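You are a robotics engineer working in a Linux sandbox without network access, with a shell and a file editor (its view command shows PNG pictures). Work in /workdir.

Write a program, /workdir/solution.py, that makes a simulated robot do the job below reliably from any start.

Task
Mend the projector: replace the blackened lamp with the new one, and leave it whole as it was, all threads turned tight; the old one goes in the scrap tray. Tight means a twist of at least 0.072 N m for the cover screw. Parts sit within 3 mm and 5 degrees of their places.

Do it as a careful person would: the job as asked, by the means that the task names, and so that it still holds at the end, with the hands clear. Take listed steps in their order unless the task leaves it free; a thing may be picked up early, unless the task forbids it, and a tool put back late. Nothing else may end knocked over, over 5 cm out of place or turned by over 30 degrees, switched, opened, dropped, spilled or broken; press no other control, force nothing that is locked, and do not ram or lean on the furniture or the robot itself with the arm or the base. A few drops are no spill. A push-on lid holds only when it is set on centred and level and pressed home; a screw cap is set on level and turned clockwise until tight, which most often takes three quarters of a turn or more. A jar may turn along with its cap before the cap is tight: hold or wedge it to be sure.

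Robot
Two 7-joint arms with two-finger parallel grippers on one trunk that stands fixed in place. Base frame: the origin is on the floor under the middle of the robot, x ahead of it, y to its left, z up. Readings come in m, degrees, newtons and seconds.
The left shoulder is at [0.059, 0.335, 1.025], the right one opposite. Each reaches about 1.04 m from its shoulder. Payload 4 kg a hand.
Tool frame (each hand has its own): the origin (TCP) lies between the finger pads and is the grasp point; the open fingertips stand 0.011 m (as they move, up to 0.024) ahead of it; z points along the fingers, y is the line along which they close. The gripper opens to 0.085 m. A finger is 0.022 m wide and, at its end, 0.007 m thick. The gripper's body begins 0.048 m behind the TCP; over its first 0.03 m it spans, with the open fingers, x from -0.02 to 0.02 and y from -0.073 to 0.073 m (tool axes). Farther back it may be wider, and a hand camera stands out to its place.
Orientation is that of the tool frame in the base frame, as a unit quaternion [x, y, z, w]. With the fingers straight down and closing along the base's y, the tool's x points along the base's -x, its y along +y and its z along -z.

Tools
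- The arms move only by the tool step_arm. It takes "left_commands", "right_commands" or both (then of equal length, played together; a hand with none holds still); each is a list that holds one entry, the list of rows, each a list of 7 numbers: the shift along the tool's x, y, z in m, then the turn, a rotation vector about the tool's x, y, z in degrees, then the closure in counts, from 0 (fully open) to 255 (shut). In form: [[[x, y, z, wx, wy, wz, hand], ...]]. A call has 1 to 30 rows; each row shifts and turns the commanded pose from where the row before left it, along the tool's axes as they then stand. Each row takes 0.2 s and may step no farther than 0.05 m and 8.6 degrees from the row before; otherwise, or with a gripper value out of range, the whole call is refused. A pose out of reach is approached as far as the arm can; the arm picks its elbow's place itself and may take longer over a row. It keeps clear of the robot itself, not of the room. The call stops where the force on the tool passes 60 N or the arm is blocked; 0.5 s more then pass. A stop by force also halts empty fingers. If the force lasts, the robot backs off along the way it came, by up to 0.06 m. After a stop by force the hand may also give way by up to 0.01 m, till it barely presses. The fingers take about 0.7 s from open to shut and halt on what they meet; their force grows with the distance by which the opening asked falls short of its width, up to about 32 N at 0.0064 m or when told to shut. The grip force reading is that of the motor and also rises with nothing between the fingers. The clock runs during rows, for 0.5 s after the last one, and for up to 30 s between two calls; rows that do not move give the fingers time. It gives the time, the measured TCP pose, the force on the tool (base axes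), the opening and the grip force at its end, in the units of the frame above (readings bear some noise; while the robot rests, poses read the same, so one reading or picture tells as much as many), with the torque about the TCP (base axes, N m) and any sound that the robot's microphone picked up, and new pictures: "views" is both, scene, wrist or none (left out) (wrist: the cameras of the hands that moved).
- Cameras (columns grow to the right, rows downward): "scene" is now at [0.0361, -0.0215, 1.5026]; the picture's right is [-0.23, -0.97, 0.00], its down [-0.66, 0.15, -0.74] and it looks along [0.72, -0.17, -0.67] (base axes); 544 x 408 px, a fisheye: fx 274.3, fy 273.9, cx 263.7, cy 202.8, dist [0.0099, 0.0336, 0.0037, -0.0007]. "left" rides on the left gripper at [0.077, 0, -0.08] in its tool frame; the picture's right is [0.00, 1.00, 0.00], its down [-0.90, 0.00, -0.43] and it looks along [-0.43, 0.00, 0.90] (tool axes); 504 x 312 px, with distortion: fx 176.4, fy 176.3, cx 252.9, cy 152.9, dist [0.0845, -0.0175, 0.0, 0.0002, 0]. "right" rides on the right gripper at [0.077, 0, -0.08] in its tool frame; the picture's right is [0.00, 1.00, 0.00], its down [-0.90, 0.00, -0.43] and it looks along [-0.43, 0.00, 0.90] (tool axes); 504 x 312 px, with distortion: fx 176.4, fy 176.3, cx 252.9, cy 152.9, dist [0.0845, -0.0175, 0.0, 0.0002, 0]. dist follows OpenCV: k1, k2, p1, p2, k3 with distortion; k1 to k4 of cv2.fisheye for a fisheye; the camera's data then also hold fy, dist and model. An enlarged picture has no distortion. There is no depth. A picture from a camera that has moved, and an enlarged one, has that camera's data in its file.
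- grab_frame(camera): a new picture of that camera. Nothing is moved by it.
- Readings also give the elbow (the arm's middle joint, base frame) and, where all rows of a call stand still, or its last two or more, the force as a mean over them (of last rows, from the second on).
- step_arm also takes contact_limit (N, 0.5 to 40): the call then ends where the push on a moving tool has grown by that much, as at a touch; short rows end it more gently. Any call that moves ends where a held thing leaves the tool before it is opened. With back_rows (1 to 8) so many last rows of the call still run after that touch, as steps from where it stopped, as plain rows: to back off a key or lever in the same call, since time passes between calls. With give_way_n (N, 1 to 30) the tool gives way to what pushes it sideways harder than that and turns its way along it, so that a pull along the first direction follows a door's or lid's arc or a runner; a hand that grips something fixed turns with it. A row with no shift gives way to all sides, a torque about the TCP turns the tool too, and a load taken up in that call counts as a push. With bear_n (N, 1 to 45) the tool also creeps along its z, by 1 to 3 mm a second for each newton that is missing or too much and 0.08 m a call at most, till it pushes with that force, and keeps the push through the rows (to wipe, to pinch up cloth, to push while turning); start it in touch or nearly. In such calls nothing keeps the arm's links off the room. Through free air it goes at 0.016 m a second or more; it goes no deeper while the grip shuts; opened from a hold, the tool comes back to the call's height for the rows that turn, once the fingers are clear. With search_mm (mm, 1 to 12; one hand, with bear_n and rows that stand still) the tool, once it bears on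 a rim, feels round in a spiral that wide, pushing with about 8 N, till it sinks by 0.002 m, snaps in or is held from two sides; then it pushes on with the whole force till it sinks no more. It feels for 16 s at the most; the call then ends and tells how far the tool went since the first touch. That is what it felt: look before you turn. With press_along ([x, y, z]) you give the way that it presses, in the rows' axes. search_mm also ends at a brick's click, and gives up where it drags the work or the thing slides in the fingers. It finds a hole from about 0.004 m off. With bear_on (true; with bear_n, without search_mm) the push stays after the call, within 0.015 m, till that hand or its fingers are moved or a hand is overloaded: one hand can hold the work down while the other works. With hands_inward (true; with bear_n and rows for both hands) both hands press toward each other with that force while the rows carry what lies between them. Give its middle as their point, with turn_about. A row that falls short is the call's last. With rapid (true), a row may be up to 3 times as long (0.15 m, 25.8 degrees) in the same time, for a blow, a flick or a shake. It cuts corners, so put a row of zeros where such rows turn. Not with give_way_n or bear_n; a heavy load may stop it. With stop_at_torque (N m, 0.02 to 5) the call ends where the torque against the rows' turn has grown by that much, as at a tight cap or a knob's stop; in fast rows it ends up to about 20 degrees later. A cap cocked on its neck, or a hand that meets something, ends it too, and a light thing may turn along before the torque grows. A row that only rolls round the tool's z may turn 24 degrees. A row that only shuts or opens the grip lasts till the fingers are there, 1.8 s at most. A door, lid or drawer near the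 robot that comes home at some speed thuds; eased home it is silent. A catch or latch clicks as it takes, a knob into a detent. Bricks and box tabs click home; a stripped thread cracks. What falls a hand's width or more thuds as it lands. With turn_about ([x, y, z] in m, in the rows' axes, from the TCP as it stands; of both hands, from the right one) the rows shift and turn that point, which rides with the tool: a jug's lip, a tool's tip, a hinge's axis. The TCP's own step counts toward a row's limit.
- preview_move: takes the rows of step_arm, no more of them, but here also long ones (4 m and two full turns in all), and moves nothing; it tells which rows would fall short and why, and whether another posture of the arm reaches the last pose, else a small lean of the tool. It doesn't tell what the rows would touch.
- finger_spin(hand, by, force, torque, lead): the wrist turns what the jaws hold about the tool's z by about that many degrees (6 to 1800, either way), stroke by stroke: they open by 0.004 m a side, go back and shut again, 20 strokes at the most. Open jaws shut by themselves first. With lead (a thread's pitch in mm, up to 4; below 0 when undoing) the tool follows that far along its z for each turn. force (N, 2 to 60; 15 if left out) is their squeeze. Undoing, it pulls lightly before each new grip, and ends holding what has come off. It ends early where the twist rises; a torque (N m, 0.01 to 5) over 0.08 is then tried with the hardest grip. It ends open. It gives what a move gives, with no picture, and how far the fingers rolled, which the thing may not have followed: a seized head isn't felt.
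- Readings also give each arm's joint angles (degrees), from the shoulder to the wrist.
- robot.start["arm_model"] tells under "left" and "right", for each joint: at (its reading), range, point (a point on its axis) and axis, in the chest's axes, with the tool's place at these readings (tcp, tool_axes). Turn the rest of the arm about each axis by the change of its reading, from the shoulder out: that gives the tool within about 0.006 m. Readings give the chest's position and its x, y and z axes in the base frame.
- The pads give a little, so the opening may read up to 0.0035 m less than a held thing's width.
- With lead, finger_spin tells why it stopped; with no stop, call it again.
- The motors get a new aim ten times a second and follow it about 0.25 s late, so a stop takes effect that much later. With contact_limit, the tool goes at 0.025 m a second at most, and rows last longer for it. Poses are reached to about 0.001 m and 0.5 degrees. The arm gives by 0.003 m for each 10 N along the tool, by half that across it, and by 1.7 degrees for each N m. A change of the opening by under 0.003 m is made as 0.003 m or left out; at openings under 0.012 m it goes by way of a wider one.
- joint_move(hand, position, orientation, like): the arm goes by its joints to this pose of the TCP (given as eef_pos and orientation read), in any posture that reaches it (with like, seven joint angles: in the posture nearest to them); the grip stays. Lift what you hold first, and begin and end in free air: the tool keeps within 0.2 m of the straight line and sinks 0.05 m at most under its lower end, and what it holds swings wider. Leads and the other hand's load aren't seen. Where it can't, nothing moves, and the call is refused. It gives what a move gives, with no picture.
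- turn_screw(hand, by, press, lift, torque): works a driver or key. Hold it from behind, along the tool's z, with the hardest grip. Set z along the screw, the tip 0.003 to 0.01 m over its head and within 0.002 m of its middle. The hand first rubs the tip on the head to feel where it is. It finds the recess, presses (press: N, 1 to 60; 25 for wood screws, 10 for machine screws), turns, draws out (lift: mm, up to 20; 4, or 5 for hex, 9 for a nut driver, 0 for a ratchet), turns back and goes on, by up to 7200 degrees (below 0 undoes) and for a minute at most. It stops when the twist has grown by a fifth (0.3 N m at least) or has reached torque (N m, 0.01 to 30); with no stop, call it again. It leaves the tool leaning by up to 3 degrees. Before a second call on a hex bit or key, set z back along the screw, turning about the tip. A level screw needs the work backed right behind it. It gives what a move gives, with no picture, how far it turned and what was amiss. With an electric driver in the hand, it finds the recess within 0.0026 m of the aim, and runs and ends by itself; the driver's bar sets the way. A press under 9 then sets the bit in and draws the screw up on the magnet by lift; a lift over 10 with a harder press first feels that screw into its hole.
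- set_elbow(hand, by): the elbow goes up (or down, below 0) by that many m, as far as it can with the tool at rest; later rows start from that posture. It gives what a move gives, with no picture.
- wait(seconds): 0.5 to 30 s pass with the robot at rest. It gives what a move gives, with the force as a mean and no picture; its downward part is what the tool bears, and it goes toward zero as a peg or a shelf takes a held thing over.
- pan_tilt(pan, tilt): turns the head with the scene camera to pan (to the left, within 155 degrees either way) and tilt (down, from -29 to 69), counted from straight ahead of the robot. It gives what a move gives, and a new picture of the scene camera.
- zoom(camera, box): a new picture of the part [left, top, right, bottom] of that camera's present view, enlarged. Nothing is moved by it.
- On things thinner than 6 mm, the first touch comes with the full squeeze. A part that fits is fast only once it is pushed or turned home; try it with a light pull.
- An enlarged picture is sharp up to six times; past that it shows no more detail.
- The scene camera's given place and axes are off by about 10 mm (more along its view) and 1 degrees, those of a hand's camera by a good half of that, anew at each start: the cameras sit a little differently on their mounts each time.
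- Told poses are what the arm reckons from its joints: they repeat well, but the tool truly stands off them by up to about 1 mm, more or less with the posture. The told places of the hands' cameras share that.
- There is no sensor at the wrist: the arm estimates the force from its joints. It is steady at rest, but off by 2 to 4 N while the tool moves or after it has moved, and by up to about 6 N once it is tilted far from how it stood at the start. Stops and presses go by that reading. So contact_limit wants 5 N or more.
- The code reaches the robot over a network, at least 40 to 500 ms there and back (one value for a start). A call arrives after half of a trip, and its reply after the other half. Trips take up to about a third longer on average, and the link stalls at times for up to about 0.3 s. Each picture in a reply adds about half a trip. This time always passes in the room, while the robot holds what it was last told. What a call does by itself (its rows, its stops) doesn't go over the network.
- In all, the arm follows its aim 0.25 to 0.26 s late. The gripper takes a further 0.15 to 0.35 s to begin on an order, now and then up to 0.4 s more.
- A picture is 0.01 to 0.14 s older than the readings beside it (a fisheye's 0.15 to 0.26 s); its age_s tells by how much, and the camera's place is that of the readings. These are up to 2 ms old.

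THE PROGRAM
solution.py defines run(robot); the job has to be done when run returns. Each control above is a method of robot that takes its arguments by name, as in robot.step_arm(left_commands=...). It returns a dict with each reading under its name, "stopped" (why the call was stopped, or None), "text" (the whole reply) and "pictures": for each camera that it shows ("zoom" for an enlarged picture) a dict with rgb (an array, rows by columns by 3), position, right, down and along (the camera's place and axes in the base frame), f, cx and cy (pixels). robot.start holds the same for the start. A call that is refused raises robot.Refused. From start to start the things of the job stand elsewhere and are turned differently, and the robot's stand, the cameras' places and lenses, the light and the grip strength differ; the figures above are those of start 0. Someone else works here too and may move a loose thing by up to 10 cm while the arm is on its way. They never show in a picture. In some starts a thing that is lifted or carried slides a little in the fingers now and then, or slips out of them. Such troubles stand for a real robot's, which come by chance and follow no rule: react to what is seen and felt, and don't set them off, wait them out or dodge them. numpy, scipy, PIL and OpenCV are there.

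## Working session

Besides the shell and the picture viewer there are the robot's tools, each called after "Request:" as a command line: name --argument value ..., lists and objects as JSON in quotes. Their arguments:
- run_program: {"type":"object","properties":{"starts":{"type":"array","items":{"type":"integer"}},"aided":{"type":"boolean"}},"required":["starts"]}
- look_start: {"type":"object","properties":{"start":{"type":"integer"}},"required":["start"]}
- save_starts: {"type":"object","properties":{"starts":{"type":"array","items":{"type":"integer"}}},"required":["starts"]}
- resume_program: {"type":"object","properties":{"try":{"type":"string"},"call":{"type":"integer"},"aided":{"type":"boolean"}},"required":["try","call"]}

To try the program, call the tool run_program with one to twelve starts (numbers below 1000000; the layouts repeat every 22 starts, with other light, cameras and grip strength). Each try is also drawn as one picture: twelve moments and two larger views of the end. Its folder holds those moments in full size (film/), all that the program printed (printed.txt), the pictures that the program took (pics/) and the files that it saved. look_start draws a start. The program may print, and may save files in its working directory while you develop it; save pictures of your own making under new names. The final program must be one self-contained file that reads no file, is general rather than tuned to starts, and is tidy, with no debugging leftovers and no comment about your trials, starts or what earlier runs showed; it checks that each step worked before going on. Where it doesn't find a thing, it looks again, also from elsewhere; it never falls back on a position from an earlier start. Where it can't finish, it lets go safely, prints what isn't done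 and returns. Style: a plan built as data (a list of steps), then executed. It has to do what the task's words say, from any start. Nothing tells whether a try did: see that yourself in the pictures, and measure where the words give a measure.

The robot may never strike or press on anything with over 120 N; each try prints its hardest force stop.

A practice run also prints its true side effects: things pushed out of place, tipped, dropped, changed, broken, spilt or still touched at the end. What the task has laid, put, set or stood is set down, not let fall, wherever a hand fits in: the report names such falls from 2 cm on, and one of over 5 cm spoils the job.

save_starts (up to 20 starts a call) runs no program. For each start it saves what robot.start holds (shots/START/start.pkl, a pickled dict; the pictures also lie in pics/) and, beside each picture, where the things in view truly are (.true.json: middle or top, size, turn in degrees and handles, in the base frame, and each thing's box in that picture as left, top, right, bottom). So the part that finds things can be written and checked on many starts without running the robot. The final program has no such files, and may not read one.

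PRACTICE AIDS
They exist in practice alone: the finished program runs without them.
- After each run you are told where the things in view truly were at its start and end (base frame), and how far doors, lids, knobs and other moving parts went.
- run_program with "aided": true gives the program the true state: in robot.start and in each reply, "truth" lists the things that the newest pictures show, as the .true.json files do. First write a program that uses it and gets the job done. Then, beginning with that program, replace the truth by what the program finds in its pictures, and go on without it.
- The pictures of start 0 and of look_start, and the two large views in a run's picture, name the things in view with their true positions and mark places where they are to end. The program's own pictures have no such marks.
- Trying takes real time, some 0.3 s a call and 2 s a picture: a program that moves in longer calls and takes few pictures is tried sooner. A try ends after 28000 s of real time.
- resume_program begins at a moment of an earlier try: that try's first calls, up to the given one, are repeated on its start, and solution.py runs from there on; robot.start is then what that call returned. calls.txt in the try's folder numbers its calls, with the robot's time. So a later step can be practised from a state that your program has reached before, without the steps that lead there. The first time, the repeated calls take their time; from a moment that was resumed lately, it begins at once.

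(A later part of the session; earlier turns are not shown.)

```bash
cd /workdir && sed -n 271,520p src/50_job.py; cat src/60_plan.py
```

```text
        if self.holder(screw):
            return self.holder(screw)
        socket = screw.socket
        _, arm, grasp, _ = self.approach(socket.thing if socket else screw, plan, lambda at: short_of(at.pose))
        if socket:
            expected = screw.centre
            self.check_socket(arm, screw)
            grasp = shifted(grasp, screw.centre - expected)
        on_its_tip = not socket and is_upright(screw.pose)
        floor = shifted(grasp, -SHANK_LENGTH * on_its_tip * Z)
        arm.open_to(BY_HEAD.opening)
        arm.move(shifted(grasp, 0.015 * Z))
        arm.settle(shifted(grasp, 0.008 * Z))
        if not arm.touch_down(0.025) or not arm.is_at(floor, 0.003, 3):
            raise Trouble("the fingertips do not come down beside the screw")
        higher = (arm.pose - floor)[2, 3]
        if on_its_tip:
            arm.settle(shifted(grasp, higher * Z))
        arm.open_to(0)
        if not 0.006 < arm.opening < BY_HEAD.opening - 0.002:
            if not socket and screw.clarity < SURE_MATCH:
                self.false_screws.append(screw.pose)
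            raise Trouble("the fingers did not get the screw")
        grasp, grip = arm.pose, screw.grip_in(arm.pose, shifted(screw.pose, higher * Z))
        if socket is screw.hole:
            self.note_table(self.table + higher)
        arm.held, arm.hold, arm.grip = screw, BY_HEAD, shifted(grip, -grip[1, 3] * Y)
        screw.origin, screw.pose, screw.socket = screw.pose, None, None
        if arm.feel_to(shifted(grasp, 0.012 * (Z + screw.origin[:3, 2] * [1, 1, 0])), 0.002, 8):
            arm.held, screw.pose, screw.socket = None, screw.origin, socket
            arm.feel_to(grasp)
            raise HeldFast("the screw is still held fast")
        return arm

    def let_screw_go(self, arm):
        """Open the fingers, and draw back to where the camera sees the place."""
        hand, screw = arm.pose, arm.give_up()
        arm.open_to(BY_HEAD.opening + 0.002)
        arm.feel_to(shifted(hand, 0.01 * Z), 0.002)
        arm.move(short_of(hand))
        arm.open_to(FULL_OPENING)
        return screw

    def insert_screw(self, arm, socket):
        """Lower the held screw into the socket; where it meets the rim, try a little to the side."""
        def plan():
            return cheapest([self.choose_place(arm, arm.held, BY_HEAD, arm.grip, socket.thing, socket.places)],
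                            "no way to bring the screw to its place")

        place = self.approach(socket.thing, plan, lambda option: short_of(option.pose @ inverse(arm.grip))).pose
        mouth = self.see(arm, MOUTH, socket.mouth)
        if mouth.score > SURE_MATCH:
            place = shifted(place, (mouth.pose - socket.mouth)[:3, 3])
        hand = shifted(place @ inverse(arm.grip), (0.009 - socket.rise) * Z)
        arm.move(shifted(hand, 0.006 * Z))
        for trial in TRIALS:
            arm.settle(shifted(hand, MM * apply(turn(bearing(hand[:3, 0]) * Z), trial)))
            arm.touch_down(0.018)
            if arm.height_over(place) + socket.rise < 0.0048:
                break
            arm.move(shifted(arm.pose, 0.004 * Z))
        else:
            raise Trouble("the screw does not go into its hole")
        self.let_screw_go(arm).socket = socket
        self.confirm(arm, socket.thing)

    def lay_screw(self, screw):
        """Lay the screw down anew, so that the next grip can stand it in its peg."""
        goals = [self.pegs.pose @ place for place in screw.peg.places]
        on_its_head = screw.is_round(screw.origin if self.holder(screw) else screw.pose)
        places = self.halfway_places(screw, screw.ON_ITS_SIDE, lambda _: goals, screw.TOPPLING if on_its_head else None)
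        if not self.can_carry(screw, None, places):
            places = self.free_places(screw, screw.ON_ITS_HEAD if on_its_head else screw.ON_ITS_SIDE, EVERY_WAY)
        arm = self.take_screw(screw, None, places)
        place = cheapest([self.choose_place(arm, screw, BY_HEAD, arm.grip, None, places)], "no place for the screw")
        self.go(arm, shifted(place.pose @ inverse(arm.grip), 0.025 * Z))
        if not arm.touch_down(0.05):
            self.bad_spots.append(place.pose[:3, 3])
            raise Trouble("the screw does not rest on the table")
        self.let_screw_go(arm)

    def move_screw(self, screw, goal):
        """Bring the screw into the goal socket.  One that has fallen over is first stood in its peg."""
        for _ in range(6):
            self.find_screw(screw)
            if screw.socket is goal:
                return
            socket = goal if is_upright(screw.origin if self.holder(screw) else screw.pose) else screw.peg
            if screw.socket or self.can_carry(screw, socket.thing, socket.places):
                arm = self.take_screw(screw, socket.thing, socket.places)
                self.insert_screw(arm, socket)
                self.check_socket(self.at_work, screw)
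            else:
                self.lay_screw(screw)
        raise Trouble("the screw cannot be stood up")

    def slots_of(self, screw):
        """Look into the screw's head, and return the bearing of its slots."""
        match = self.see(self.look_into(screw.hole), CROSS, screw.hole.mouth, range(0, 90, 6))
        if match.score < 0.3:
            raise Trouble("the slots of the screw cannot be made out")
        return yaw_of(inverse(self.projector.pose) @ match.pose)

    def is_driven(self, screw, way):
        if way * screw.driven < ENOUGH_TURN:
            before, screw.slots = screw.slots, self.slots_of(screw)
            if before is not None:
                screw.driven += way * (wrapped(way * (screw.slots - before) - 30, 90) + 30)
        return way * screw.driven >= ENOUGH_TURN

    def spin(self, screw, way, strokes):
        """Turn the screw with the fingertips.  Returns its height over its seat, and whether they kept hold of it."""
        def plan():
            hole, options = self.hole_of(screw), []
            for arm, tilt in product(self.arms, np.arange(0, 12, 0.5)):
                hand = pointing(arm.bearing_to(hole), tilt, 180)
                hand = shifted(hand, hole - fingertips_ahead(0) * hand[:3, 2])
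                options.append(Option(arm.strain(hand) + arm.strain(shifted(hand, 0.012 * Z)) + 5 * tilt, arm, hand))
            return cheapest(options, "no hand reaches the screw")

        def feel(pose):
            """The height at which the shut fingertips touch something near the pose."""
            arm.open_to(0)
            arm.move(shifted(pose, 0.013 * Z))
            if not arm.touch_down(0.025):
                raise Trouble("the cover is not where it was seen")
            touched = arm.pose[2, 3]
            arm.move(shifted(pose, 0.013 * Z))
            return touched

        _, arm, hand, _ = self.approach(self.projector, plan, lambda at: at.arm.drawn_in(shifted(at.pose, 0.035 * Z)))
        top = feel(shifted(hand, 0.021 * unit(apply(self.projector.pose, COVER_TOP * Z) - self.hole_of(screw))))
        arm.move(shifted(hand, 0.013 * Z))
        if screw.seated is None:
            screw.seated = feel(hand) - top
        screw.slots, screw.driven = None, 0
        over_cover = 0.0009 - 0.005 * np.hypot(*hand[:2, 2])
        grasp = shifted(hand, (top + over_cover - hand[2, 3]) * Z) @ turn(way * STROKE / 2 * Z)
        arm.open_to(0.017)
        arm.roll_to(grasp, way)
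        arm.feel_to(shifted(grasp, MM * Z), 0.002)
        arm.settle(grasp)
        for angle in strokes:
            arm.open_to(0)
            if arm.opening > 0.003:
                arm.roll_to(grasp @ turn(-way * angle * Z), -way)
            kept_hold = arm.opening > 0.003
            arm.open_to(0.017)
            arm.roll_to(grasp, way)
            if not kept_hold:
                break
        arm.move(shifted(grasp, 0.012 * Z))
        arm.roll_to(hand, -way)
        height = feel(hand) - top - screw.seated
        arm.move(arm.drawn_in(shifted(hand, 0.035 * Z)))
        arm.open_to(FULL_OPENING)
        return height, kept_hold

    def driver_over(self, arm, screw, heading, lift):
        """The pose of a hand with that heading whose driver stands upright, that far over the screw."""
        hand = pointing(heading, 68)
        hand = turn(swing_between(hand[:3, :3] @ arm.grip[:3, 2], Z)) @ hand
        return shifted(hand, self.hole_of(screw) + (HEAD_HEIGHT + lift) * Z - apply(hand, arm.grip[:3, 3]))

    def short_of_cover(self, arm, heading):
        """The pose in which a hand with that heading has a good look at the cover."""
        hand = pointing(heading, 35)
        eye = apply(self.projector.pose, COVER_TOP * Z) - 0.2 * hand[:3, 2]
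        return shifted(hand, eye - apply(hand, arm.mount[:3, 3]))

    def swing_room(self, arm, screw, gateway, entry):
        """The headings that the hand can go round to from the entry, in rising order, and the joints at each."""
        def is_clear(heading):
            hand = self.driver_over(arm, screw, heading, 0)
            boxes = apply(hand, [shape.box for shape in HAND])
            return (arm.side * apply(hand, -WRIST_TO_TCP * Z)[1] > -0.15 and arm.posture(hand).reach < 0.72
                    and clearance(boxes, obstacles) > 0.002)

        obstacles, lookout, room = self.obstacles(), self.short_of_cover(arm, entry), {}
        way_in = line(arm.chain.pose(gateway), lookout, 0.02)
        way_in += line(lookout, self.driver_over(arm, screw, entry, 0), 0.01)
        course = arm.chain.course(gateway, way_in, 5)
        for step in (-3, 3) if len(course) == len(way_in) else ():
            headings = list(takewhile(is_clear, entry + step * np.arange(40)))
            poses = (self.driver_over(arm, screw, heading, 0) for heading in headings)
            room.update(zip(headings, arm.chain.course(course[-1], poses, 5)))
        return np.array(sorted(room)), np.array([room[heading] for heading in sorted(room)])

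    def best_swing(self, arm, screw, way, lead):
        """The swing that takes the driver into the slots and farthest on, with the least haste in the joints."""
        radial, swings = arm.bearing_to(self.hole_of(screw)), []
        aligned = radial + wrapped(yaw_of(self.projector.pose) + screw.slots + BIT_OFFSET - radial, 90)
        for gateway, offset in product(GATEWAYS, (0, -25, 25)):
            pose = arm.chain.pose(gateway)
            entry = radial + bearing(pose[:3, 2]) - arm.bearing_to(pose[:3, 3]) + offset
            headings, joints = self.swing_room(arm, screw, gateway, entry)
            for fits in aligned + np.array([-90, 0, 90]) if len(headings) else ():
                start, end = np.clip([fits - way * lead, fits + way * min(45, 65 - lead)], *headings[[0, -1]])
                if way * (fits - start) > -3 and way * (end - fits) > 8:
                    haste = abs(np.diff(joints[abs(2 * headings - start - end) < abs(end - start) + 6], axis=0)).max()
                    merit = way * (end - fits) + min(way * (fits - start), 10) - haste - 0.02 * abs(start - entry)
                    swings.append(Swing(merit, gateway, entry, start, end - start))
        if not swings:
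            raise Trouble("there is no room to swing the driver round the screw")
        return max(swings, key=lambda swing: swing.merit)

    def drive(self, arm, screw, way, lead):
        """Set the upright driver on the screw, rub its tip into the recess, and swing the hand round it."""
        def go_round(heading):
            arm.play(arm.rows(arc(arm.pose, self.hole_of(screw), wrapped(heading - bearing(arm.pose[:3, 2])), 5)))

        arm.check_grip()
        _, gateway, entry, start, angle = self.best_swing(arm, screw, way, lead)
        expected, lookout = self.projector.pose, self.short_of_cover(arm, entry)
        arm.turn_joints(gateway)
        arm.move(lookout)
        self.confirm(arm, self.projector)
        if not (is_near(expected, self.projector.pose, 0.012, 10) and arm.is_at(lookout, 0.02, 6)):
            raise Trouble("the projector is not where it was seen")
        arm.move(self.driver_over(arm, screw, entry, 0.025))
        try:
            go_round(start)
            arm.check_grip()
            arm.move(self.driver_over(arm, screw, start, 0.008))
            arm.settle(self.driver_over(arm, screw, start, 0.004))
            pressing = arm.pressing(6)
            arm.touch_down(0.01, 5)
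            tip = apply(arm.pose, arm.grip[:3, 3])
            rub = [shifted(arm.pose, MM * apply(turn(start * Z), at)) for at in RUB]
            arm.play(arm.still() * 2 + arm.rows(rub), **pressing)
            swing = arc(arm.pose, tip, angle, 2.5)
            arm.play(arm.rows(swing[:len(arm.chain.course(arm.joints, swing, 2))]), **pressing)
            arm.play(arm.rows(arc(arm.pose, tip, -way * 5, 2.5)))
        finally:
            arm.feel_to(shifted(arm.pose, 0.012 * Z), 0.002, 30)
            arm.move(shifted(arm.pose, 0.02 * Z))
            go_round(entry)
            arm.move(lookout)


# ---------------------------------------------------------------------------------------------------- the plan

Step = namedtuple("Step", "task action arguments")
ATTEMPTS = 4

PLAN = [
    Step("set up the hand cameras", Job.get_ready, ()),
    Step("find the projector, the scrap tray, the screwdriver, the new lamp and the pegs", Job.survey, ()),
    Step("slide the projector within reach", Job.bring_projector_near, ()),
    Step("stand the new lamp within reach", Job.stand_ready, ("new_lamp",)),
    Step("break the cover screws loose", Job.drive_screws, (LOOSEN,)),
    Step("undo the first screw", Job.undo_screw, (0,)),
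    Step("stand the first screw in its peg", Job.park_screw, (0,)),
    Step("undo the second screw", Job.undo_screw, (1,)),
    Step("stand the second screw in its peg", Job.park_screw, (1,)),
    Step("take the cover off", Job.set_aside, ("cover",)),
    Step("take the heat shield off", Job.set_aside, ("shield",)),
    Step("put the blackened lamp in the scrap tray", Job.scrap_old_lamp, ()),
    Step("fit the new lamp", Job.fit_part, ("new_lamp",)),
    Step("put the heat shield back", Job.fit_part, ("shield",)),
    Step("put the cover back", Job.fit_part, ("cover",)),
    Step("put the first screw back and run it in", Job.run_screw_in, (0,)),
    Step("put the second screw back and run it in", Job.run_screw_in, (1,)),
    Step("tighten the cover screws", Job.drive_screws, (TIGHTEN,)),
    Step("take the hands clear", Job.withdraw, ()),
]

RETREAT = [
    Step("lift the hands", Job.recover, ()),
    Step("put away what is held", Job.put_away, ()),
    Step("empty the hands", Job.empty_hands, ()),
    Step("take the hands clear", Job.withdraw, ()),
]


def perform(job, step, refused):
    """Carry the step out, beginning it anew after a mishap, and tell whether it got done."""
    trouble = None
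    for _ in range(ATTEMPTS):
        try:
            if trouble:
                job.recover()
            step.action(job, *step.arguments)
            return True
        except (Trouble, refused) as mishap:
            trouble = mishap
    print(f"Could not {step.task}: {trouble}.")
    return False


def run(robot):
    job = Job(robot)
    for number, step in enumerate(PLAN):
        if not perform(job, step, robot.Refused):
            for measure in RETREAT:
                perform(job, measure, robot.Refused)
            print("Not done: " + "; ".join(left.task for left in PLAN[number:-1]) + ".")
            return
    print("The projector is mended.")
```

```bash
cd /workdir && cat dev/p2lib.py; echo ------; cat dev/p3.py; echo -----; cat dev/hooks.py; cat build.sh smoke.sh resume.sh lg.sh
```

```text
SWIVEL_SPOTS = MM * np.array([(x, -135, -12) for x in (-175, -125, -75, -25)])
def angle_in(grip):
    return np.degrees(np.arctan2(-grip[0, 2], -grip[2, 2]))
def swivelled(grip, by):
    return turned_about(grip, apply(grip, 0.077 * Z), by * Y)
def standing(grip, point, heading):
    hand = pointing(heading, 0, 180)
    hand = turn(swing_between(hand[:3, :3] @ grip[:3, 2], Z)) @ hand
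    return shifted(hand, point - apply(hand, grip[:3, 3]))
def swivel_driver(self, arm, angle):
    def course(spot, heading, veer, count):
        return [standing(swivelled(arm.grip, share * by), spot, heading + share * veer) for share in np.linspace(0, 1, count)]
    arm.check_grip()
    by, obstacles = angle - angle_in(arm.grip), self.obstacles()
    def cost(way):
        return sum(self.effort(arm, hand, arm.hold.width, obstacles, rise=0.02) for hand in course(*way, 3)) + abs(way[2]) / 40
    t=time.time()
    way = min(product(apply(self.pegs.pose, SWIVEL_SPOTS), ALL_ROUND, (0, 40, -40, 80, -80)), key=cost)
    log('  swivel',way,'cost %.1f'%cost(way),'by %.0f'%by,'%.1fs'%(time.time()-t))
    hands = course(*way, 26)
    self.go(arm, shifted(hands[0], 0.02 * Z))
    force = arm.lift + FF * arm.squeeze
    arm.touch_down(0.04)
    def pr(): return {"bear_n": float(force), "press_along": (-Z @ arm.pose[:3, :3]).tolist()}
    arm.play(arm.still() * 4, **pr())
    for first in range(0, 25, 5):
        sunk = (arm.pose - hands[first])[2, 3] * Z
        arm.play(arm.rows(shifted(hand, sunk) for hand in hands[first + 1:first + 6]), **pr())
    arm.grip = inverse(arm.pose) @ hands[-1] @ swivelled(arm.grip, by)
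    arm.move(shifted(arm.pose, 0.03 * Z))
    arm.check_grip()
    log('  after swivel angle %.1f'%angle_in(arm.grip),'tip',arm.grip[:3,3],'handle',apply(arm.grip,.077*Z),'w',arm.opening, STATE['truth']['stubby screwdriver'][0])
TN['screwdriver']=('stubby screwdriver',(0,0,.0477))
------

SWIVEL_SPOTS = MM * np.array([(x, -135, -12) for x in (-175, -125, -75, -25)])
def angle_in(grip):
    return np.degrees(np.arctan2(-grip[0, 2], -grip[2, 2]))
def swivelled(grip, by):
    return turned_about(grip, apply(grip, 0.077 * Z), by * Y)
def standing(grip, point, heading):
    hand = pointing(heading, 0, 180)
    hand = turn(swing_between(hand[:3, :3] @ grip[:3, 2], Z)) @ hand
    return shifted(hand, point - apply(hand, grip[:3, 3]))
def swivel_driver(self, arm, angle):
    def course(spot, heading, veer, count):
        return [standing(swivelled(arm.grip, share * by), spot, heading + share * veer) for share in np.linspace(0, 1, count)]
    arm.check_grip()
    by, obstacles = angle - angle_in(arm.grip), self.obstacles()
    def cost(way):
        return sum(self.effort(arm, hand, arm.hold.width, obstacles, rise=0.02) for hand in course(*way, 3)) + abs(way[2]) / 40
    t=time.time()
    way = min(product(apply(self.pegs.pose, SWIVEL_SPOTS), ALL_ROUND, (0, 40, -40, 80, -80)), key=cost)
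    log('  swivel',way,'cost %.1f'%cost(way),'by %.0f'%by,'%.1fs'%(time.time()-t))
    hands = course(*way, 26)
    self.go(arm, shifted(hands[0], 0.02 * Z))
    force = arm.lift + FF * arm.squeeze
    arm.touch_down(0.04)
    def pr(): return {"bear_n": float(force), "press_along": (-Z @ arm.pose[:3, :3]).tolist()}
    arm.play(arm.still() * 4, **pr())
    for first in range(0, 25, 5):
        sunk = (arm.pose - hands[first])[2, 3] * Z
        arm.play(arm.rows(shifted(hand, sunk) for hand in hands[first + 1:first + 6]), **pr())
    arm.grip = inverse(arm.pose) @ hands[-1] @ swivelled(arm.grip, by)
    arm.move(shifted(arm.pose, 0.03 * Z))
    arm.check_grip()
    log('  after swivel angle %.1f'%angle_in(arm.grip),'tip',arm.grip[:3,3],'handle',apply(arm.grip,.077*Z),'w',arm.opening, STATE['truth']['stubby screwdriver'][0])
TN['screwdriver']=('stubby screwdriver',(0,0,.0477))

def EXPERIMENT(job):
    arm=job.take_driver()
    swivel_driver(job,arm,-10)
    for k,way,off in TRY:
        screw=job.screws[k]
        h=job.hole_of(screw); head=arm.bearing_to(h)
        look=standing(arm.grip,h+.02*Z,head); look=shifted(look,(h-apply(look,arm.mount[:3,3]))*[1,1,0])
        job.go(arm,look); job.confirm(arm,job.projector); arm.check_grip()
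        m=job.see(arm,CROSS,screw.hole.mouth,range(0,90,6)); v,sh,_=STATE['loc']
        log('  slots',keep(v,sh,m.pose,'slots'),'score %.2f'%m.score,'bearing %.1f'%(yaw_of(m.pose)%90),((m.pose[:2,3]-job.hole_of(screw)[:2])*1000).round(1),tscrew(job,screw))
        y0=tscrew(job,screw)[0][0]
        p=m.pose[:3,3]+HEAD_HEIGHT*Z+MM*apply(turn(head*Z),[*off,0])
        start=head-way*60
        arm.move(standing(arm.grip,p+.008*Z,start)); arm.settle(standing(arm.grip,p+.003*Z,start))
        pressing=arm.pressing(PRESS); arm.touch_down(.01,5)
        def st():
            r=STATE['last']; tip=(apply(arm.pose,arm.grip[:3,3])-p)*1000
            return '%.0f: %.1f,%.1f z%.1f T%.2f F%.0f,%.0f,%.0f'%(wrapped(bearing(arm.pose[:3,0])-yaw_of(m.pose),90),*tip,r[arm.name+'_ft_torque'][2],*r[arm.name+'_contact_force'])
        out=[st()]; arm.play(arm.still()*2,**pressing); out.append(st())
        for q in range(8):
            sunk=(apply(arm.pose,arm.grip[:3,3])-p)[2]*Z
            arm.play(arm.rows(standing(arm.grip,p+sunk,start+way*2.5*(6*q+i)) for i in range(1,7)),**pressing); out.append(st())
        arm.feel_to(shifted(arm.pose,.012*Z),.002,30)
        arm.move(shifted(look,.005*Z)); arm.picture()
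        log('RES',k,way,off,'turned %.0f'%wrapped(tscrew(job,screw)[0][0]-y0),' | '.join(out))
-----


# ======== DEV HOOKS
import builtins, time, os, traceback
from PIL import Image
np.set_printoptions(precision=4,suppress=True,linewidth=200)
T0=time.time(); STATE={'t':0,'truth':{},'n':0,'calls':0,'last':{}}
def log(*a):
    with open('log.txt','a') as f: builtins.print('%5.0f c%d'%(STATE['t'],STATE['calls']),*a,file=f)
def print(*a): builtins.print(*[str(x)[:110] for x in a]); log(*a)
class Proxy:
    def __init__(s,r): s.r=r; s.start=r.start; s.Refused=r.Refused
    def __getattr__(s,n):
        f=getattr(s.r,n)
        def g(**k):
            try: r=f(**k)
            except s.Refused as e: log('    REFUSED',n,str(e)[:150]); raise
            STATE['calls']+=1; STATE['t']=r.get('t',STATE['t'])
            if 't' in r and 'left_eef_pos' in r: STATE['last']=r
            if r.get('truth'):
                STATE['truth']={}
                for t in r['truth']:
                    if 'centre' in t: STATE['truth'].setdefault(t['name'],[]).append(t)
            if n=='step_arm':
                h='left' if 'left_commands' in k else 'right'
                ex=' | '.join(l for l in r['text'].split('\n') if not l.startswith(('left_','right_','t:','chest','head','right joints','left joints','stopped')))
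                o={a:b for a,b in k.items() if 'commands' not in a and a!='press_along'}
                if VERBOSE or STATE.get('more',0)>0 or r['stopped'] or ex.strip() or 'bear_n' in k:
                    log('   ',h,len(k[h+'_commands'][0]),o,r[h+'_eef_pos'],'F',r[h+'_contact_force'],'T',r[h+'_ft_torque'][2],'w',r[h+'_gripper_width'],'g',r[h+'_grip_force'],'j',[round(a) for a in r[h+'_joint angles']],(r['stopped'] or '')[:70],ex[:200])
            if n=='step_arm': STATE['more']=2 if 'bear_n' in k and len(k[h+'_commands'][0])>10 else STATE.get('more',0)-1
            if n=='joint_move': log('    JOINT_MOVE',r[k['hand']+'_joint angles'])
            if n=='set_elbow': log('    ELBOW',STATE['j'][k['hand']],r[k['hand']+'_joint angles'],r['stopped'])
            if 'left_joint angles' in r: STATE['j']={h:r[h+'_joint angles'] for h in('left','right')}
            if n=='preview_move': log('    preview',r['text'][:120])
            if n=='zoom': STATE['pic']=r['pictures']['zoom']
            return r
        return g
VERBOSE=False
TN={'projector':('projector',(-.0595,0,.0028)),'new lamp':('lamp',(0,0,.0285)),'blackened lamp':('blackened lamp',(0,0,.0285)),'scrap tray':('scrap tray',(0,0,.0125)),'screwdriver':('stubby screwdriver',(-.0028,0,.0477)),'heat shield':('heat shield',(0,0,.033)),'cover':('lamp cover',(0,0,.0358))}
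def versus(part,pose):
    if pose is not None and part.name=='pair of pegs' and 'projector board' in STATE['truth']:
        b=STATE['truth']['projector board'][0]; return 'err %s yaw %.1f/%s'%(((pose[:3,3]-apply(frame([*b['centre'][:2],.76])@turn(b['yaw']*Z),[.0722,.085,0]))*1000).round(1),yaw_of(pose),b['yaw'])
    if pose is not None and part.name=='cover screw':
        c=apply(pose,-.00175*Z); return 'tilt %.0f axis %.0f true %s'%(angle_between(pose[:3,2],Z),bearing(pose[:3,2]),[(((c-t['centre'])*1000).round(1).tolist(),t['yaw'],t['tilt']) for t in STATE['truth'].get('cover screw',[]) if t['tilt']>10 or distance(t['centre'],c)<.02])
    if pose is None or part.name not in TN: return ''
    n,c=TN[part.name]; t=STATE['truth'].get(n)
    if not t: return 'no truth'
    t=t[0]; return 'err %s yaw %.1f/%s tilt %.1f/%s'%(((apply(pose,c)-t['centre'])*1000).round(1),wrapped(yaw_of(pose)),t['yaw'],angle_between(pose[:3,2],Z),t['tilt'])
def keep(view,shapes,pose,tag):
    im=view.raw.copy(); STATE['n']+=1
    if pose is not None:
        for t,_,px,n in outline(view,shapes,pose,5):
            for u in px:
                if abs(u)<3000: cv2.circle(im,(int(round(u.real)),int(round(u.imag))),0,(0,255,0),-1)
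    n='v%03d_%s'%(STATE['n'],tag.replace(' ','')); Image.fromarray(im).save(n+'.jpg',quality=90)
    import pickle; pickle.dump(dict(pic=view.pic,hand=view.hand,camera=view.camera,pose=pose,truth=STATE['truth']),open(n+'.pkl','wb')); return n[:4]
_vi=View.__init__
def vi(s,p,h,m): _vi(s,p,h,m); s.raw=p['rgb']; s.pic=p; STATE['view']=s
View.__init__=vi
_loc=locate
def locate(view,shapes,*a):
    m=_loc(view,shapes,*a); STATE['loc']=(view,shapes,m); STATE['locs']=(STATE.get('locs',[])+[STATE['loc']])[-4:]; return m
_fit=fit
def fit(views,*a,**k):
    m=_fit(views,*a,**k); STATE.setdefault('fits',[]).append(m.score); return m
def wrap(cls,name,after=None,before=None):
    f=getattr(cls,name)
    def g(s,*a,**k):
        if before: before(s,*a)
        r=f(s,*a,**k)
        if after: after(s,r,*a)
        return r
    setattr(cls,name,g)
def a_ex(s,m,arm,part,guess,*a,**k):
    v,sh,_=[l for l in STATE['locs'] if l[2] is m][0]; log('  examine',arm.name,part.name,keep(v,sh,m.pose,part.name),'score %.2f'%m.score,m.pose[:3,3],'d %.2f'%distance(v.eye,m.pose[:3,3]),versus(part,m.pose))
wrap(Bench,'examine',a_ex)
def b_cg(arm): STATE['grip']=arm.grip; STATE['fits']=[]
def a_cg(arm,r):
    v=STATE['view']; D=inverse(STATE['grip'])@arm.grip; p=arm.held
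    log('  grip',p.name,keep(v,p.shapes,v.hand@arm.grip,'grip'),'sc %.2f'%max(STATE['fits']),'moved',((arm.grip-STATE['grip'])[:3,3]*1000).round(1),'turn',turn_of(arm.grip@inverse(STATE['grip'])).round(1),'w',arm.opening,'new',versus(p,v.hand@arm.grip))
wrap(Arm,'check_grip',a_cg,b_cg)
wrap(Head,'calibrate',lambda s,r,sh,p:log('  head',keep(STATE['view'],[],None,'head'),(s.mount[:3,3]*1000).round(1),turn_of(s.mount).round(2),'%.2f'%STATE['fits'][-1]))
wrap(Bench,'check_seat',lambda s,r,arm,part:log('  seat',part.name,keep(STATE['view'],part.shapes,part.pose,'seat'),np.round(STATE['fits'][-3:],2),versus(part,part.pose)))
wrap(Job,'best_swing',lambda s,r,arm,screw,way,lead:log('  swing',arm.name,s.screws.index(screw),'radial %.0f'%arm.bearing_to(s.hole_of(screw)),'gate',GATEWAYS.index(r.gateway),'merit %.0f entry %.0f start %.0f angle %.0f'%(r.merit,r.entry,r.start,r.angle),'w',arm.opening,'tilt %.0f'%angle_between(s.driver_over(arm,screw,0,0)[:3,2],-Z)))
wrap(Arm,'calibrate',lambda s,r:log('  mount',s.name,((inverse(CAMERA_MOUNT)@s.mount)[:3,3]*1000).round(1),turn_of(inverse(CAMERA_MOUNT)@s.mount).round(2),'%.2f'%STATE['fits'][-1]))
_si=sightings
def sightings(views,part,*a):
    t=time.time(); r=_si(views,part,*a); log('  sightings',part.name,'%.1fs'%(time.time()-t),keep(views[-1],part.shapes,r[0].pose if r else None,'wide'),[(round(m.score,2),apply(m.pose,part.middle).round(3).tolist()) for m in r[:3]],versus(part,r[0].pose) if r else ''); return r
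def hand(arm,p): return '%s %s tilt %.0f posture %s'%(arm.name,p[:3,3],angle_between(p[:3,2],-Z),np.round(arm.posture(p),3))
_ap=Bench.approach
def ap(s,thing,plan,look):
    def p():
        o=plan(); log('  plan',thing.name,'cost %.1f'%o.cost,hand(o.arm,o.pose if not o.arm.held else o.pose@inverse(o.arm.grip))); return o
    return _ap(s,thing,p,look)
Bench.approach=ap
wrap(Bench,'take',lambda s,arm,part,*a:log('  taken',part.name,'w',arm.opening,'g',STATE['last'][arm.name+'_grip_force'],'j',STATE['last'][arm.name+'_joint angles']))
wrap(Bench,'free_places',lambda s,r,part,*a:log('  spots',keep(STATE['view'],[],None,'spots'),len(r),list(dict.fromkeys(tuple(apply(p,part.middle)[:2].round(2).tolist()) for p in r))))
wrap(Bench,'push_home',lambda s,r,arm,home,p:log('  home',((arm.pose@arm.grip-home)[:3,3]*1000).round(1)),lambda s,arm,home,p:log('  touched',((arm.pose@arm.grip-home)[:3,3]*1000).round(1),hand(arm,arm.pose)))
def tscrew(job,screw):
    h=job.hole_of(screw); return [(t['yaw'],t['tilt'],t['foot_top_z'][1],((np.array(t['centre'])-h)[:2]*1000).round(1).tolist()) for t in STATE['truth'].get('cover screw',[]) if distance(t['centre'][:2],h[:2])<.02]
def a_sl(s,r,screw):
    v,sh,m=STATE['loc']; log('  slots',s.screws.index(screw),keep(v,sh,m.pose,'slots'),'score %.2f'%m.score,'bearing %.1f'%((r+yaw_of(s.projector.pose))%90),'off',((m.pose[:2,3]-s.hole_of(screw)[:2])*1000).round(1),'true',[t[0]%90 for t in tscrew(s,screw)],tscrew(s,screw))
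wrap(Job,'slots_of',a_sl)
wrap(Job,'spin',lambda s,r,screw,way,st:log('  spin',s.screws.index(screw),way,len(st),'height %.1f hold %s seated %.1f'%(r[0]*1000,r[1],screw.seated*1000)))
def tscrews(at): return [(((np.array(t['centre'])-at)*1000).round(1).tolist(),t['yaw'],t['tilt']) for t in STATE['truth'].get('cover screw',[]) if distance(t['centre'],at)<.03]
def a_sh(s,m,arm,shapes,pose,*a):
    if shapes is CROSS: return
    v,sh,_=STATE['loc']; tag='head' if shapes is HEAD_TOP else 'mouth'; log('  '+tag,keep(v,sh,m.pose,tag),'score %.2f'%m.score,'off',((m.pose-pose)[:3,3]*1000).round(1),'true',tscrews(apply(m.pose,-.00175*Z)))
wrap(Job,'see',a_sh)
wrap(Bench,'note_table',None,lambda s,h:log('  table %.4f was %.4f'%(h,s.table)))
wrap(Job,'take_screw',lambda s,arm,*a:log('  pinched w',arm.opening,'g',STATE['last'][arm.name+'_grip_force'],hand(arm,arm.pose)))
_td=Arm.touch_down
def td(arm,*a):
    r=_td(arm,*a); j=STATE['job']
    if isinstance(arm.held,Screw):
        P=arm.pose@arm.grip; log('  screw at',[((P-k.mouth)[:3,3]*1000).round(1).tolist() for k in(arm.held.hole,arm.held.peg) if distance(P[:3,3],k.mouth[:3,3])<.03],'tilt %.1f'%angle_between(P[:3,2],Z))
    return r
Arm.touch_down=td
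import pickle,base64,zlib
PARTS=['projector','leaflet','tray','driver','new_lamp','old_lamp','shield','cover','pegs']
class Pk(pickle.Pickler):
    def persistent_id(s,o):
        j=STATE['job']
        if o is j.arms[0].robot: return 'robot'
        for n in PARTS:
            if o is getattr(j,n): return n
        for i,a in enumerate(j.arms):
            if o is a: return 'arm%d'%i
        for n in list(globals()):
            if n.startswith('BY_') and o is globals()[n]: return n
        for i,c in enumerate(j.screws):
            for k,v in(('',c),('.hole',c.hole),('.peg',c.peg)):
                if o is v: return 'screws[%d]%s'%(i,k)
def snapshot(job,name):
    import io
    d=dict(job={k:v for k,v in vars(job).items() if k not in PARTS+['arms','parts','screws','head']},head=job.head.mount,screws=[{k:v for k,v in vars(s).items() if k in('socket','slots','driven','seated','pose','origin','lost_at')} for s in job.screws],
      arms=[{k:({a:b for a,b in v.items() if a!='rgb'} if k=='lens' else v) for k,v in vars(a).items() if k!='chain'} for a in job.arms],
      parts={n:{k:v for k,v in vars(getattr(job,n)).items() if k in('pose','origin','lost_at','give')} for n in PARTS},calls=STATE['calls'],v=1)
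    f=io.BytesIO(); Pk(f).dump(d); open('snap_%s_c%d.pkl'%(name,STATE['calls']),'wb').write(f.getvalue())
def restore(job,blob):
    import io
    class U(pickle.Unpickler):
        def persistent_load(s,n): return job.arms[0].robot if n=='robot' else job.arms[int(n[3])] if n.startswith('arm') else globals()[n] if n.startswith('BY_') else eval('job.'+n,dict(job=job))
    d=U(io.BytesIO(blob)).load(); vars(job).update(d['job']); job.head.mount=d['head']
    for s,v in zip(job.screws,d['screws']): vars(s).update(v)
    for a,v in zip(job.arms,d['arms']): vars(a).update(v)
    for n,v in d['parts'].items(): vars(getattr(job,n)).update(v)
    STATE['calls']=d['calls']
    for c in job.screws:
        if c.socket: c.pose=c.socket.thing.pose@c.socket.places[0]
        elif c.pose is None and not job.holder(c) and d.get('v',0)<1 and globals().get('LOST_IN'): c.lost_at=getattr(c,LOST_IN).mouth[:3,3]
MODEL={'arm_model': {'left': {'at': [-12.52, 21.29, -35.29, 82.82, 12.2, 79.58, 156.92], 'range': [[-175.0, 175.0], [-126.0, 126.0], [-175.0, 175.0], [2.0, 145.0], [-175.0, 175.0], [-117.0, 117.0], [-175.0, 175.0]], 'point': [[0.06, 0.33, -0.1284], [0.0588, 0.3352, 0.0], [0.132, 0.358, 0.196], [0.2043, 0.3688, 0.3934], [0.3908, 0.2824, 0.3577], [0.4866, 0.2414, 0.3389], [0.4869, 0.2407, 0.1715]], 'axis': [[0.0, 0.0, -1.0], [-0.2168, 0.9762, 0.0], [0.3544, 0.0787, 0.9318], [0.3486, 0.9135, -0.2098], [0.9052, -0.3862, -0.1775], [0.3921, 0.9199, -0.0019], [0.0024, -0.003, -1.0]], 'slides': [False, False, False, False, False, False, False], 'tcp': [0.4873, 0.2403, 0.0294], 'tool_axes': [[-1.0, 0.0001, -0.0024], [0.0001, 1.0, -0.0031], [0.0024, -0.003, -1.0]]}, 'right': {'at': [1.68, 16.34, -32.42, 79.4, 8.65, 86.79, 146.54], 'range': [[-175.0, 175.0], [-126.0, 126.0], [-175.0, 175.0], [2.0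, 145.0], [-175.0, 175.0], [-117.0, 117.0], [-175.0, 175.0]], 'point': [[0.06, -0.33, -0.1284], [0.0602, -0.3354, 0.0], [0.1195, -0.34, 0.2019], [0.1752, -0.333, 0.4047], [0.3452, -0.2127, 0.3938], [0.4333, -0.1542, 0.3878], [0.433, -0.154, 0.2203]], 'axis': [[0.0, 0.0, 1.0], [-0.0293, 0.9996, 0.0], [-0.2811, -0.0082, -0.9596], [-0.5389, 0.8287, 0.1508], [-0.8322, -0.5516, 0.0569], [-0.5524, 0.8336, 0.0006], [0.001, 0.0, 1.0]], 'slides': [False, False, False, False, False, False, False], 'tcp': [0.4329, -0.154, 0.0783], 'tool_axes': [[-1.0, -0.0014, 0.001], [-0.0014, 1.0, 0.0], [-0.001, 0.0, -1.0]]}}}
RESUME=None; EXPERIMENT=None
_ji=Job.__init__
def ji(s,robot):
    if RESUME:
        r=robot.pan_tilt(pan=0,tilt=45); r.update(MODEL); r['pictures'].update(left=None,right=None); robot.start=r
    _ji(s,robot); STATE['job']=s
    if RESUME:
        restore(s,zlib.decompress(base64.b64decode(RESUME))); STATE['calls']+=1
        for a in s.arms: a.read(r)
Job.__init__=ji
_run=run
def run(robot):
    global PLAN
    def mk(i,st):
        def act(job,*a):
            log('STEP',i,st.task,'real %.0f'%(time.time()-T0)); snapshot(job,'%02d'%i)
            try: getattr(job,st.action.__name__)(*a)
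            except (Trouble,robot.Refused) as e: log('TROUBLE',e,[f.name for f in traceback.extract_tb(e.__traceback__) if f.name!='g'][1:]); snapshot(job,'trouble'); raise
        return st._replace(action=act)
    PLAN=[mk(i,s) for i,s in enumerate(PLAN) if KEEP(i)]
    try:
        _run(Proxy(robot))
        if EXPERIMENT: EXPERIMENT(STATE['job'])
    except Exception as e: log(traceback.format_exc()); builtins.print('CRASH',repr(e)[:100])
    log('END real %.0f'%(time.time()-T0))
KEEP=lambda i:True
_sp=specks
def specks(view,size):
    r=_sp(view,size); raw=view.raw; view.raw=raw.copy()
    for m,p in r:
        if m: cv2.circle(view.raw,(int(p.real),int(p.imag)),size+3,(0,255,0)); cv2.putText(view.raw,'%.2f'%m,(int(p.real)+size+3,int(p.imag)),0,.4,(255,255,0))
    tr=[view.project(t['centre']) for t in STATE['truth'].get('cover screw',[]) if t['tilt']>10]
    log('  specks',keep(view,[],None,'specks'),size,[round(float(m),2) for m,p in sorted(r,key=lambda x:-x[0])[:5]],'true',[[round(float(m),2) for m,p in r if abs(p-t)<size] for t in tr if view.shows(t)]); return r
#!/bin/bash
# ./build.sh final | ./build.sh dev ['extra python']
cd /workdir; cat src/*.py > solution.py
if [ "$1" = dev ]; then cat dev/hooks.py >> solution.py; echo -e "$2" >> solution.py; fi
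python3 -m py_compile solution.py && wc -l solution.py
#!/bin/bash
mkdir -p /tmp/smoke; cd /tmp/smoke; rm -f *; python3 -m pyflakes /workdir/solution.py 2>/dev/null | grep -i undefined; python3 - <<'PY'
import runpy,pickle
class R:
    start=pickle.load(open('/workdir/shots/0/start.pkl','rb'))
    class Refused(Exception): pass
    def __getattr__(s,n):
        def f(**k): raise SystemExit('smoke ok: first call '+n)
        return f
runpy.run_path('/workdir/solution.py')['run'](R())
PY
#!/bin/bash
# resume.sh SNAPFILE 'extra python' : dev build that restores the snapshot
cd /workdir; b=$(python3 -c "import zlib,base64,sys;print(base64.b64encode(zlib.compress(open('$1','rb').read())).decode())")
n=$(basename $1 | sed -E 's/snap_0?([0-9]+)_.*/\1/'); case $n in snap*) n=99;; esac
./build.sh dev "RESUME='$b'\nKEEP=lambda i:i>=$n\n$2"
#!/bin/bash
# lg.sh RUN START FROMPATTERN [grep -v pattern] [head]
sed -n "/$3/,\$p" /workdir/runs/$1_start$2/log.txt | grep -Ev "${4:-sightings}" | sed -E 's/ stopped in row ([0-9]+) \((left|right) hand\): the force on the tool.*/ TOUCH \1/; s/  +/ /g' | cut -c1-${W:-190} | head -${5:-60}
```

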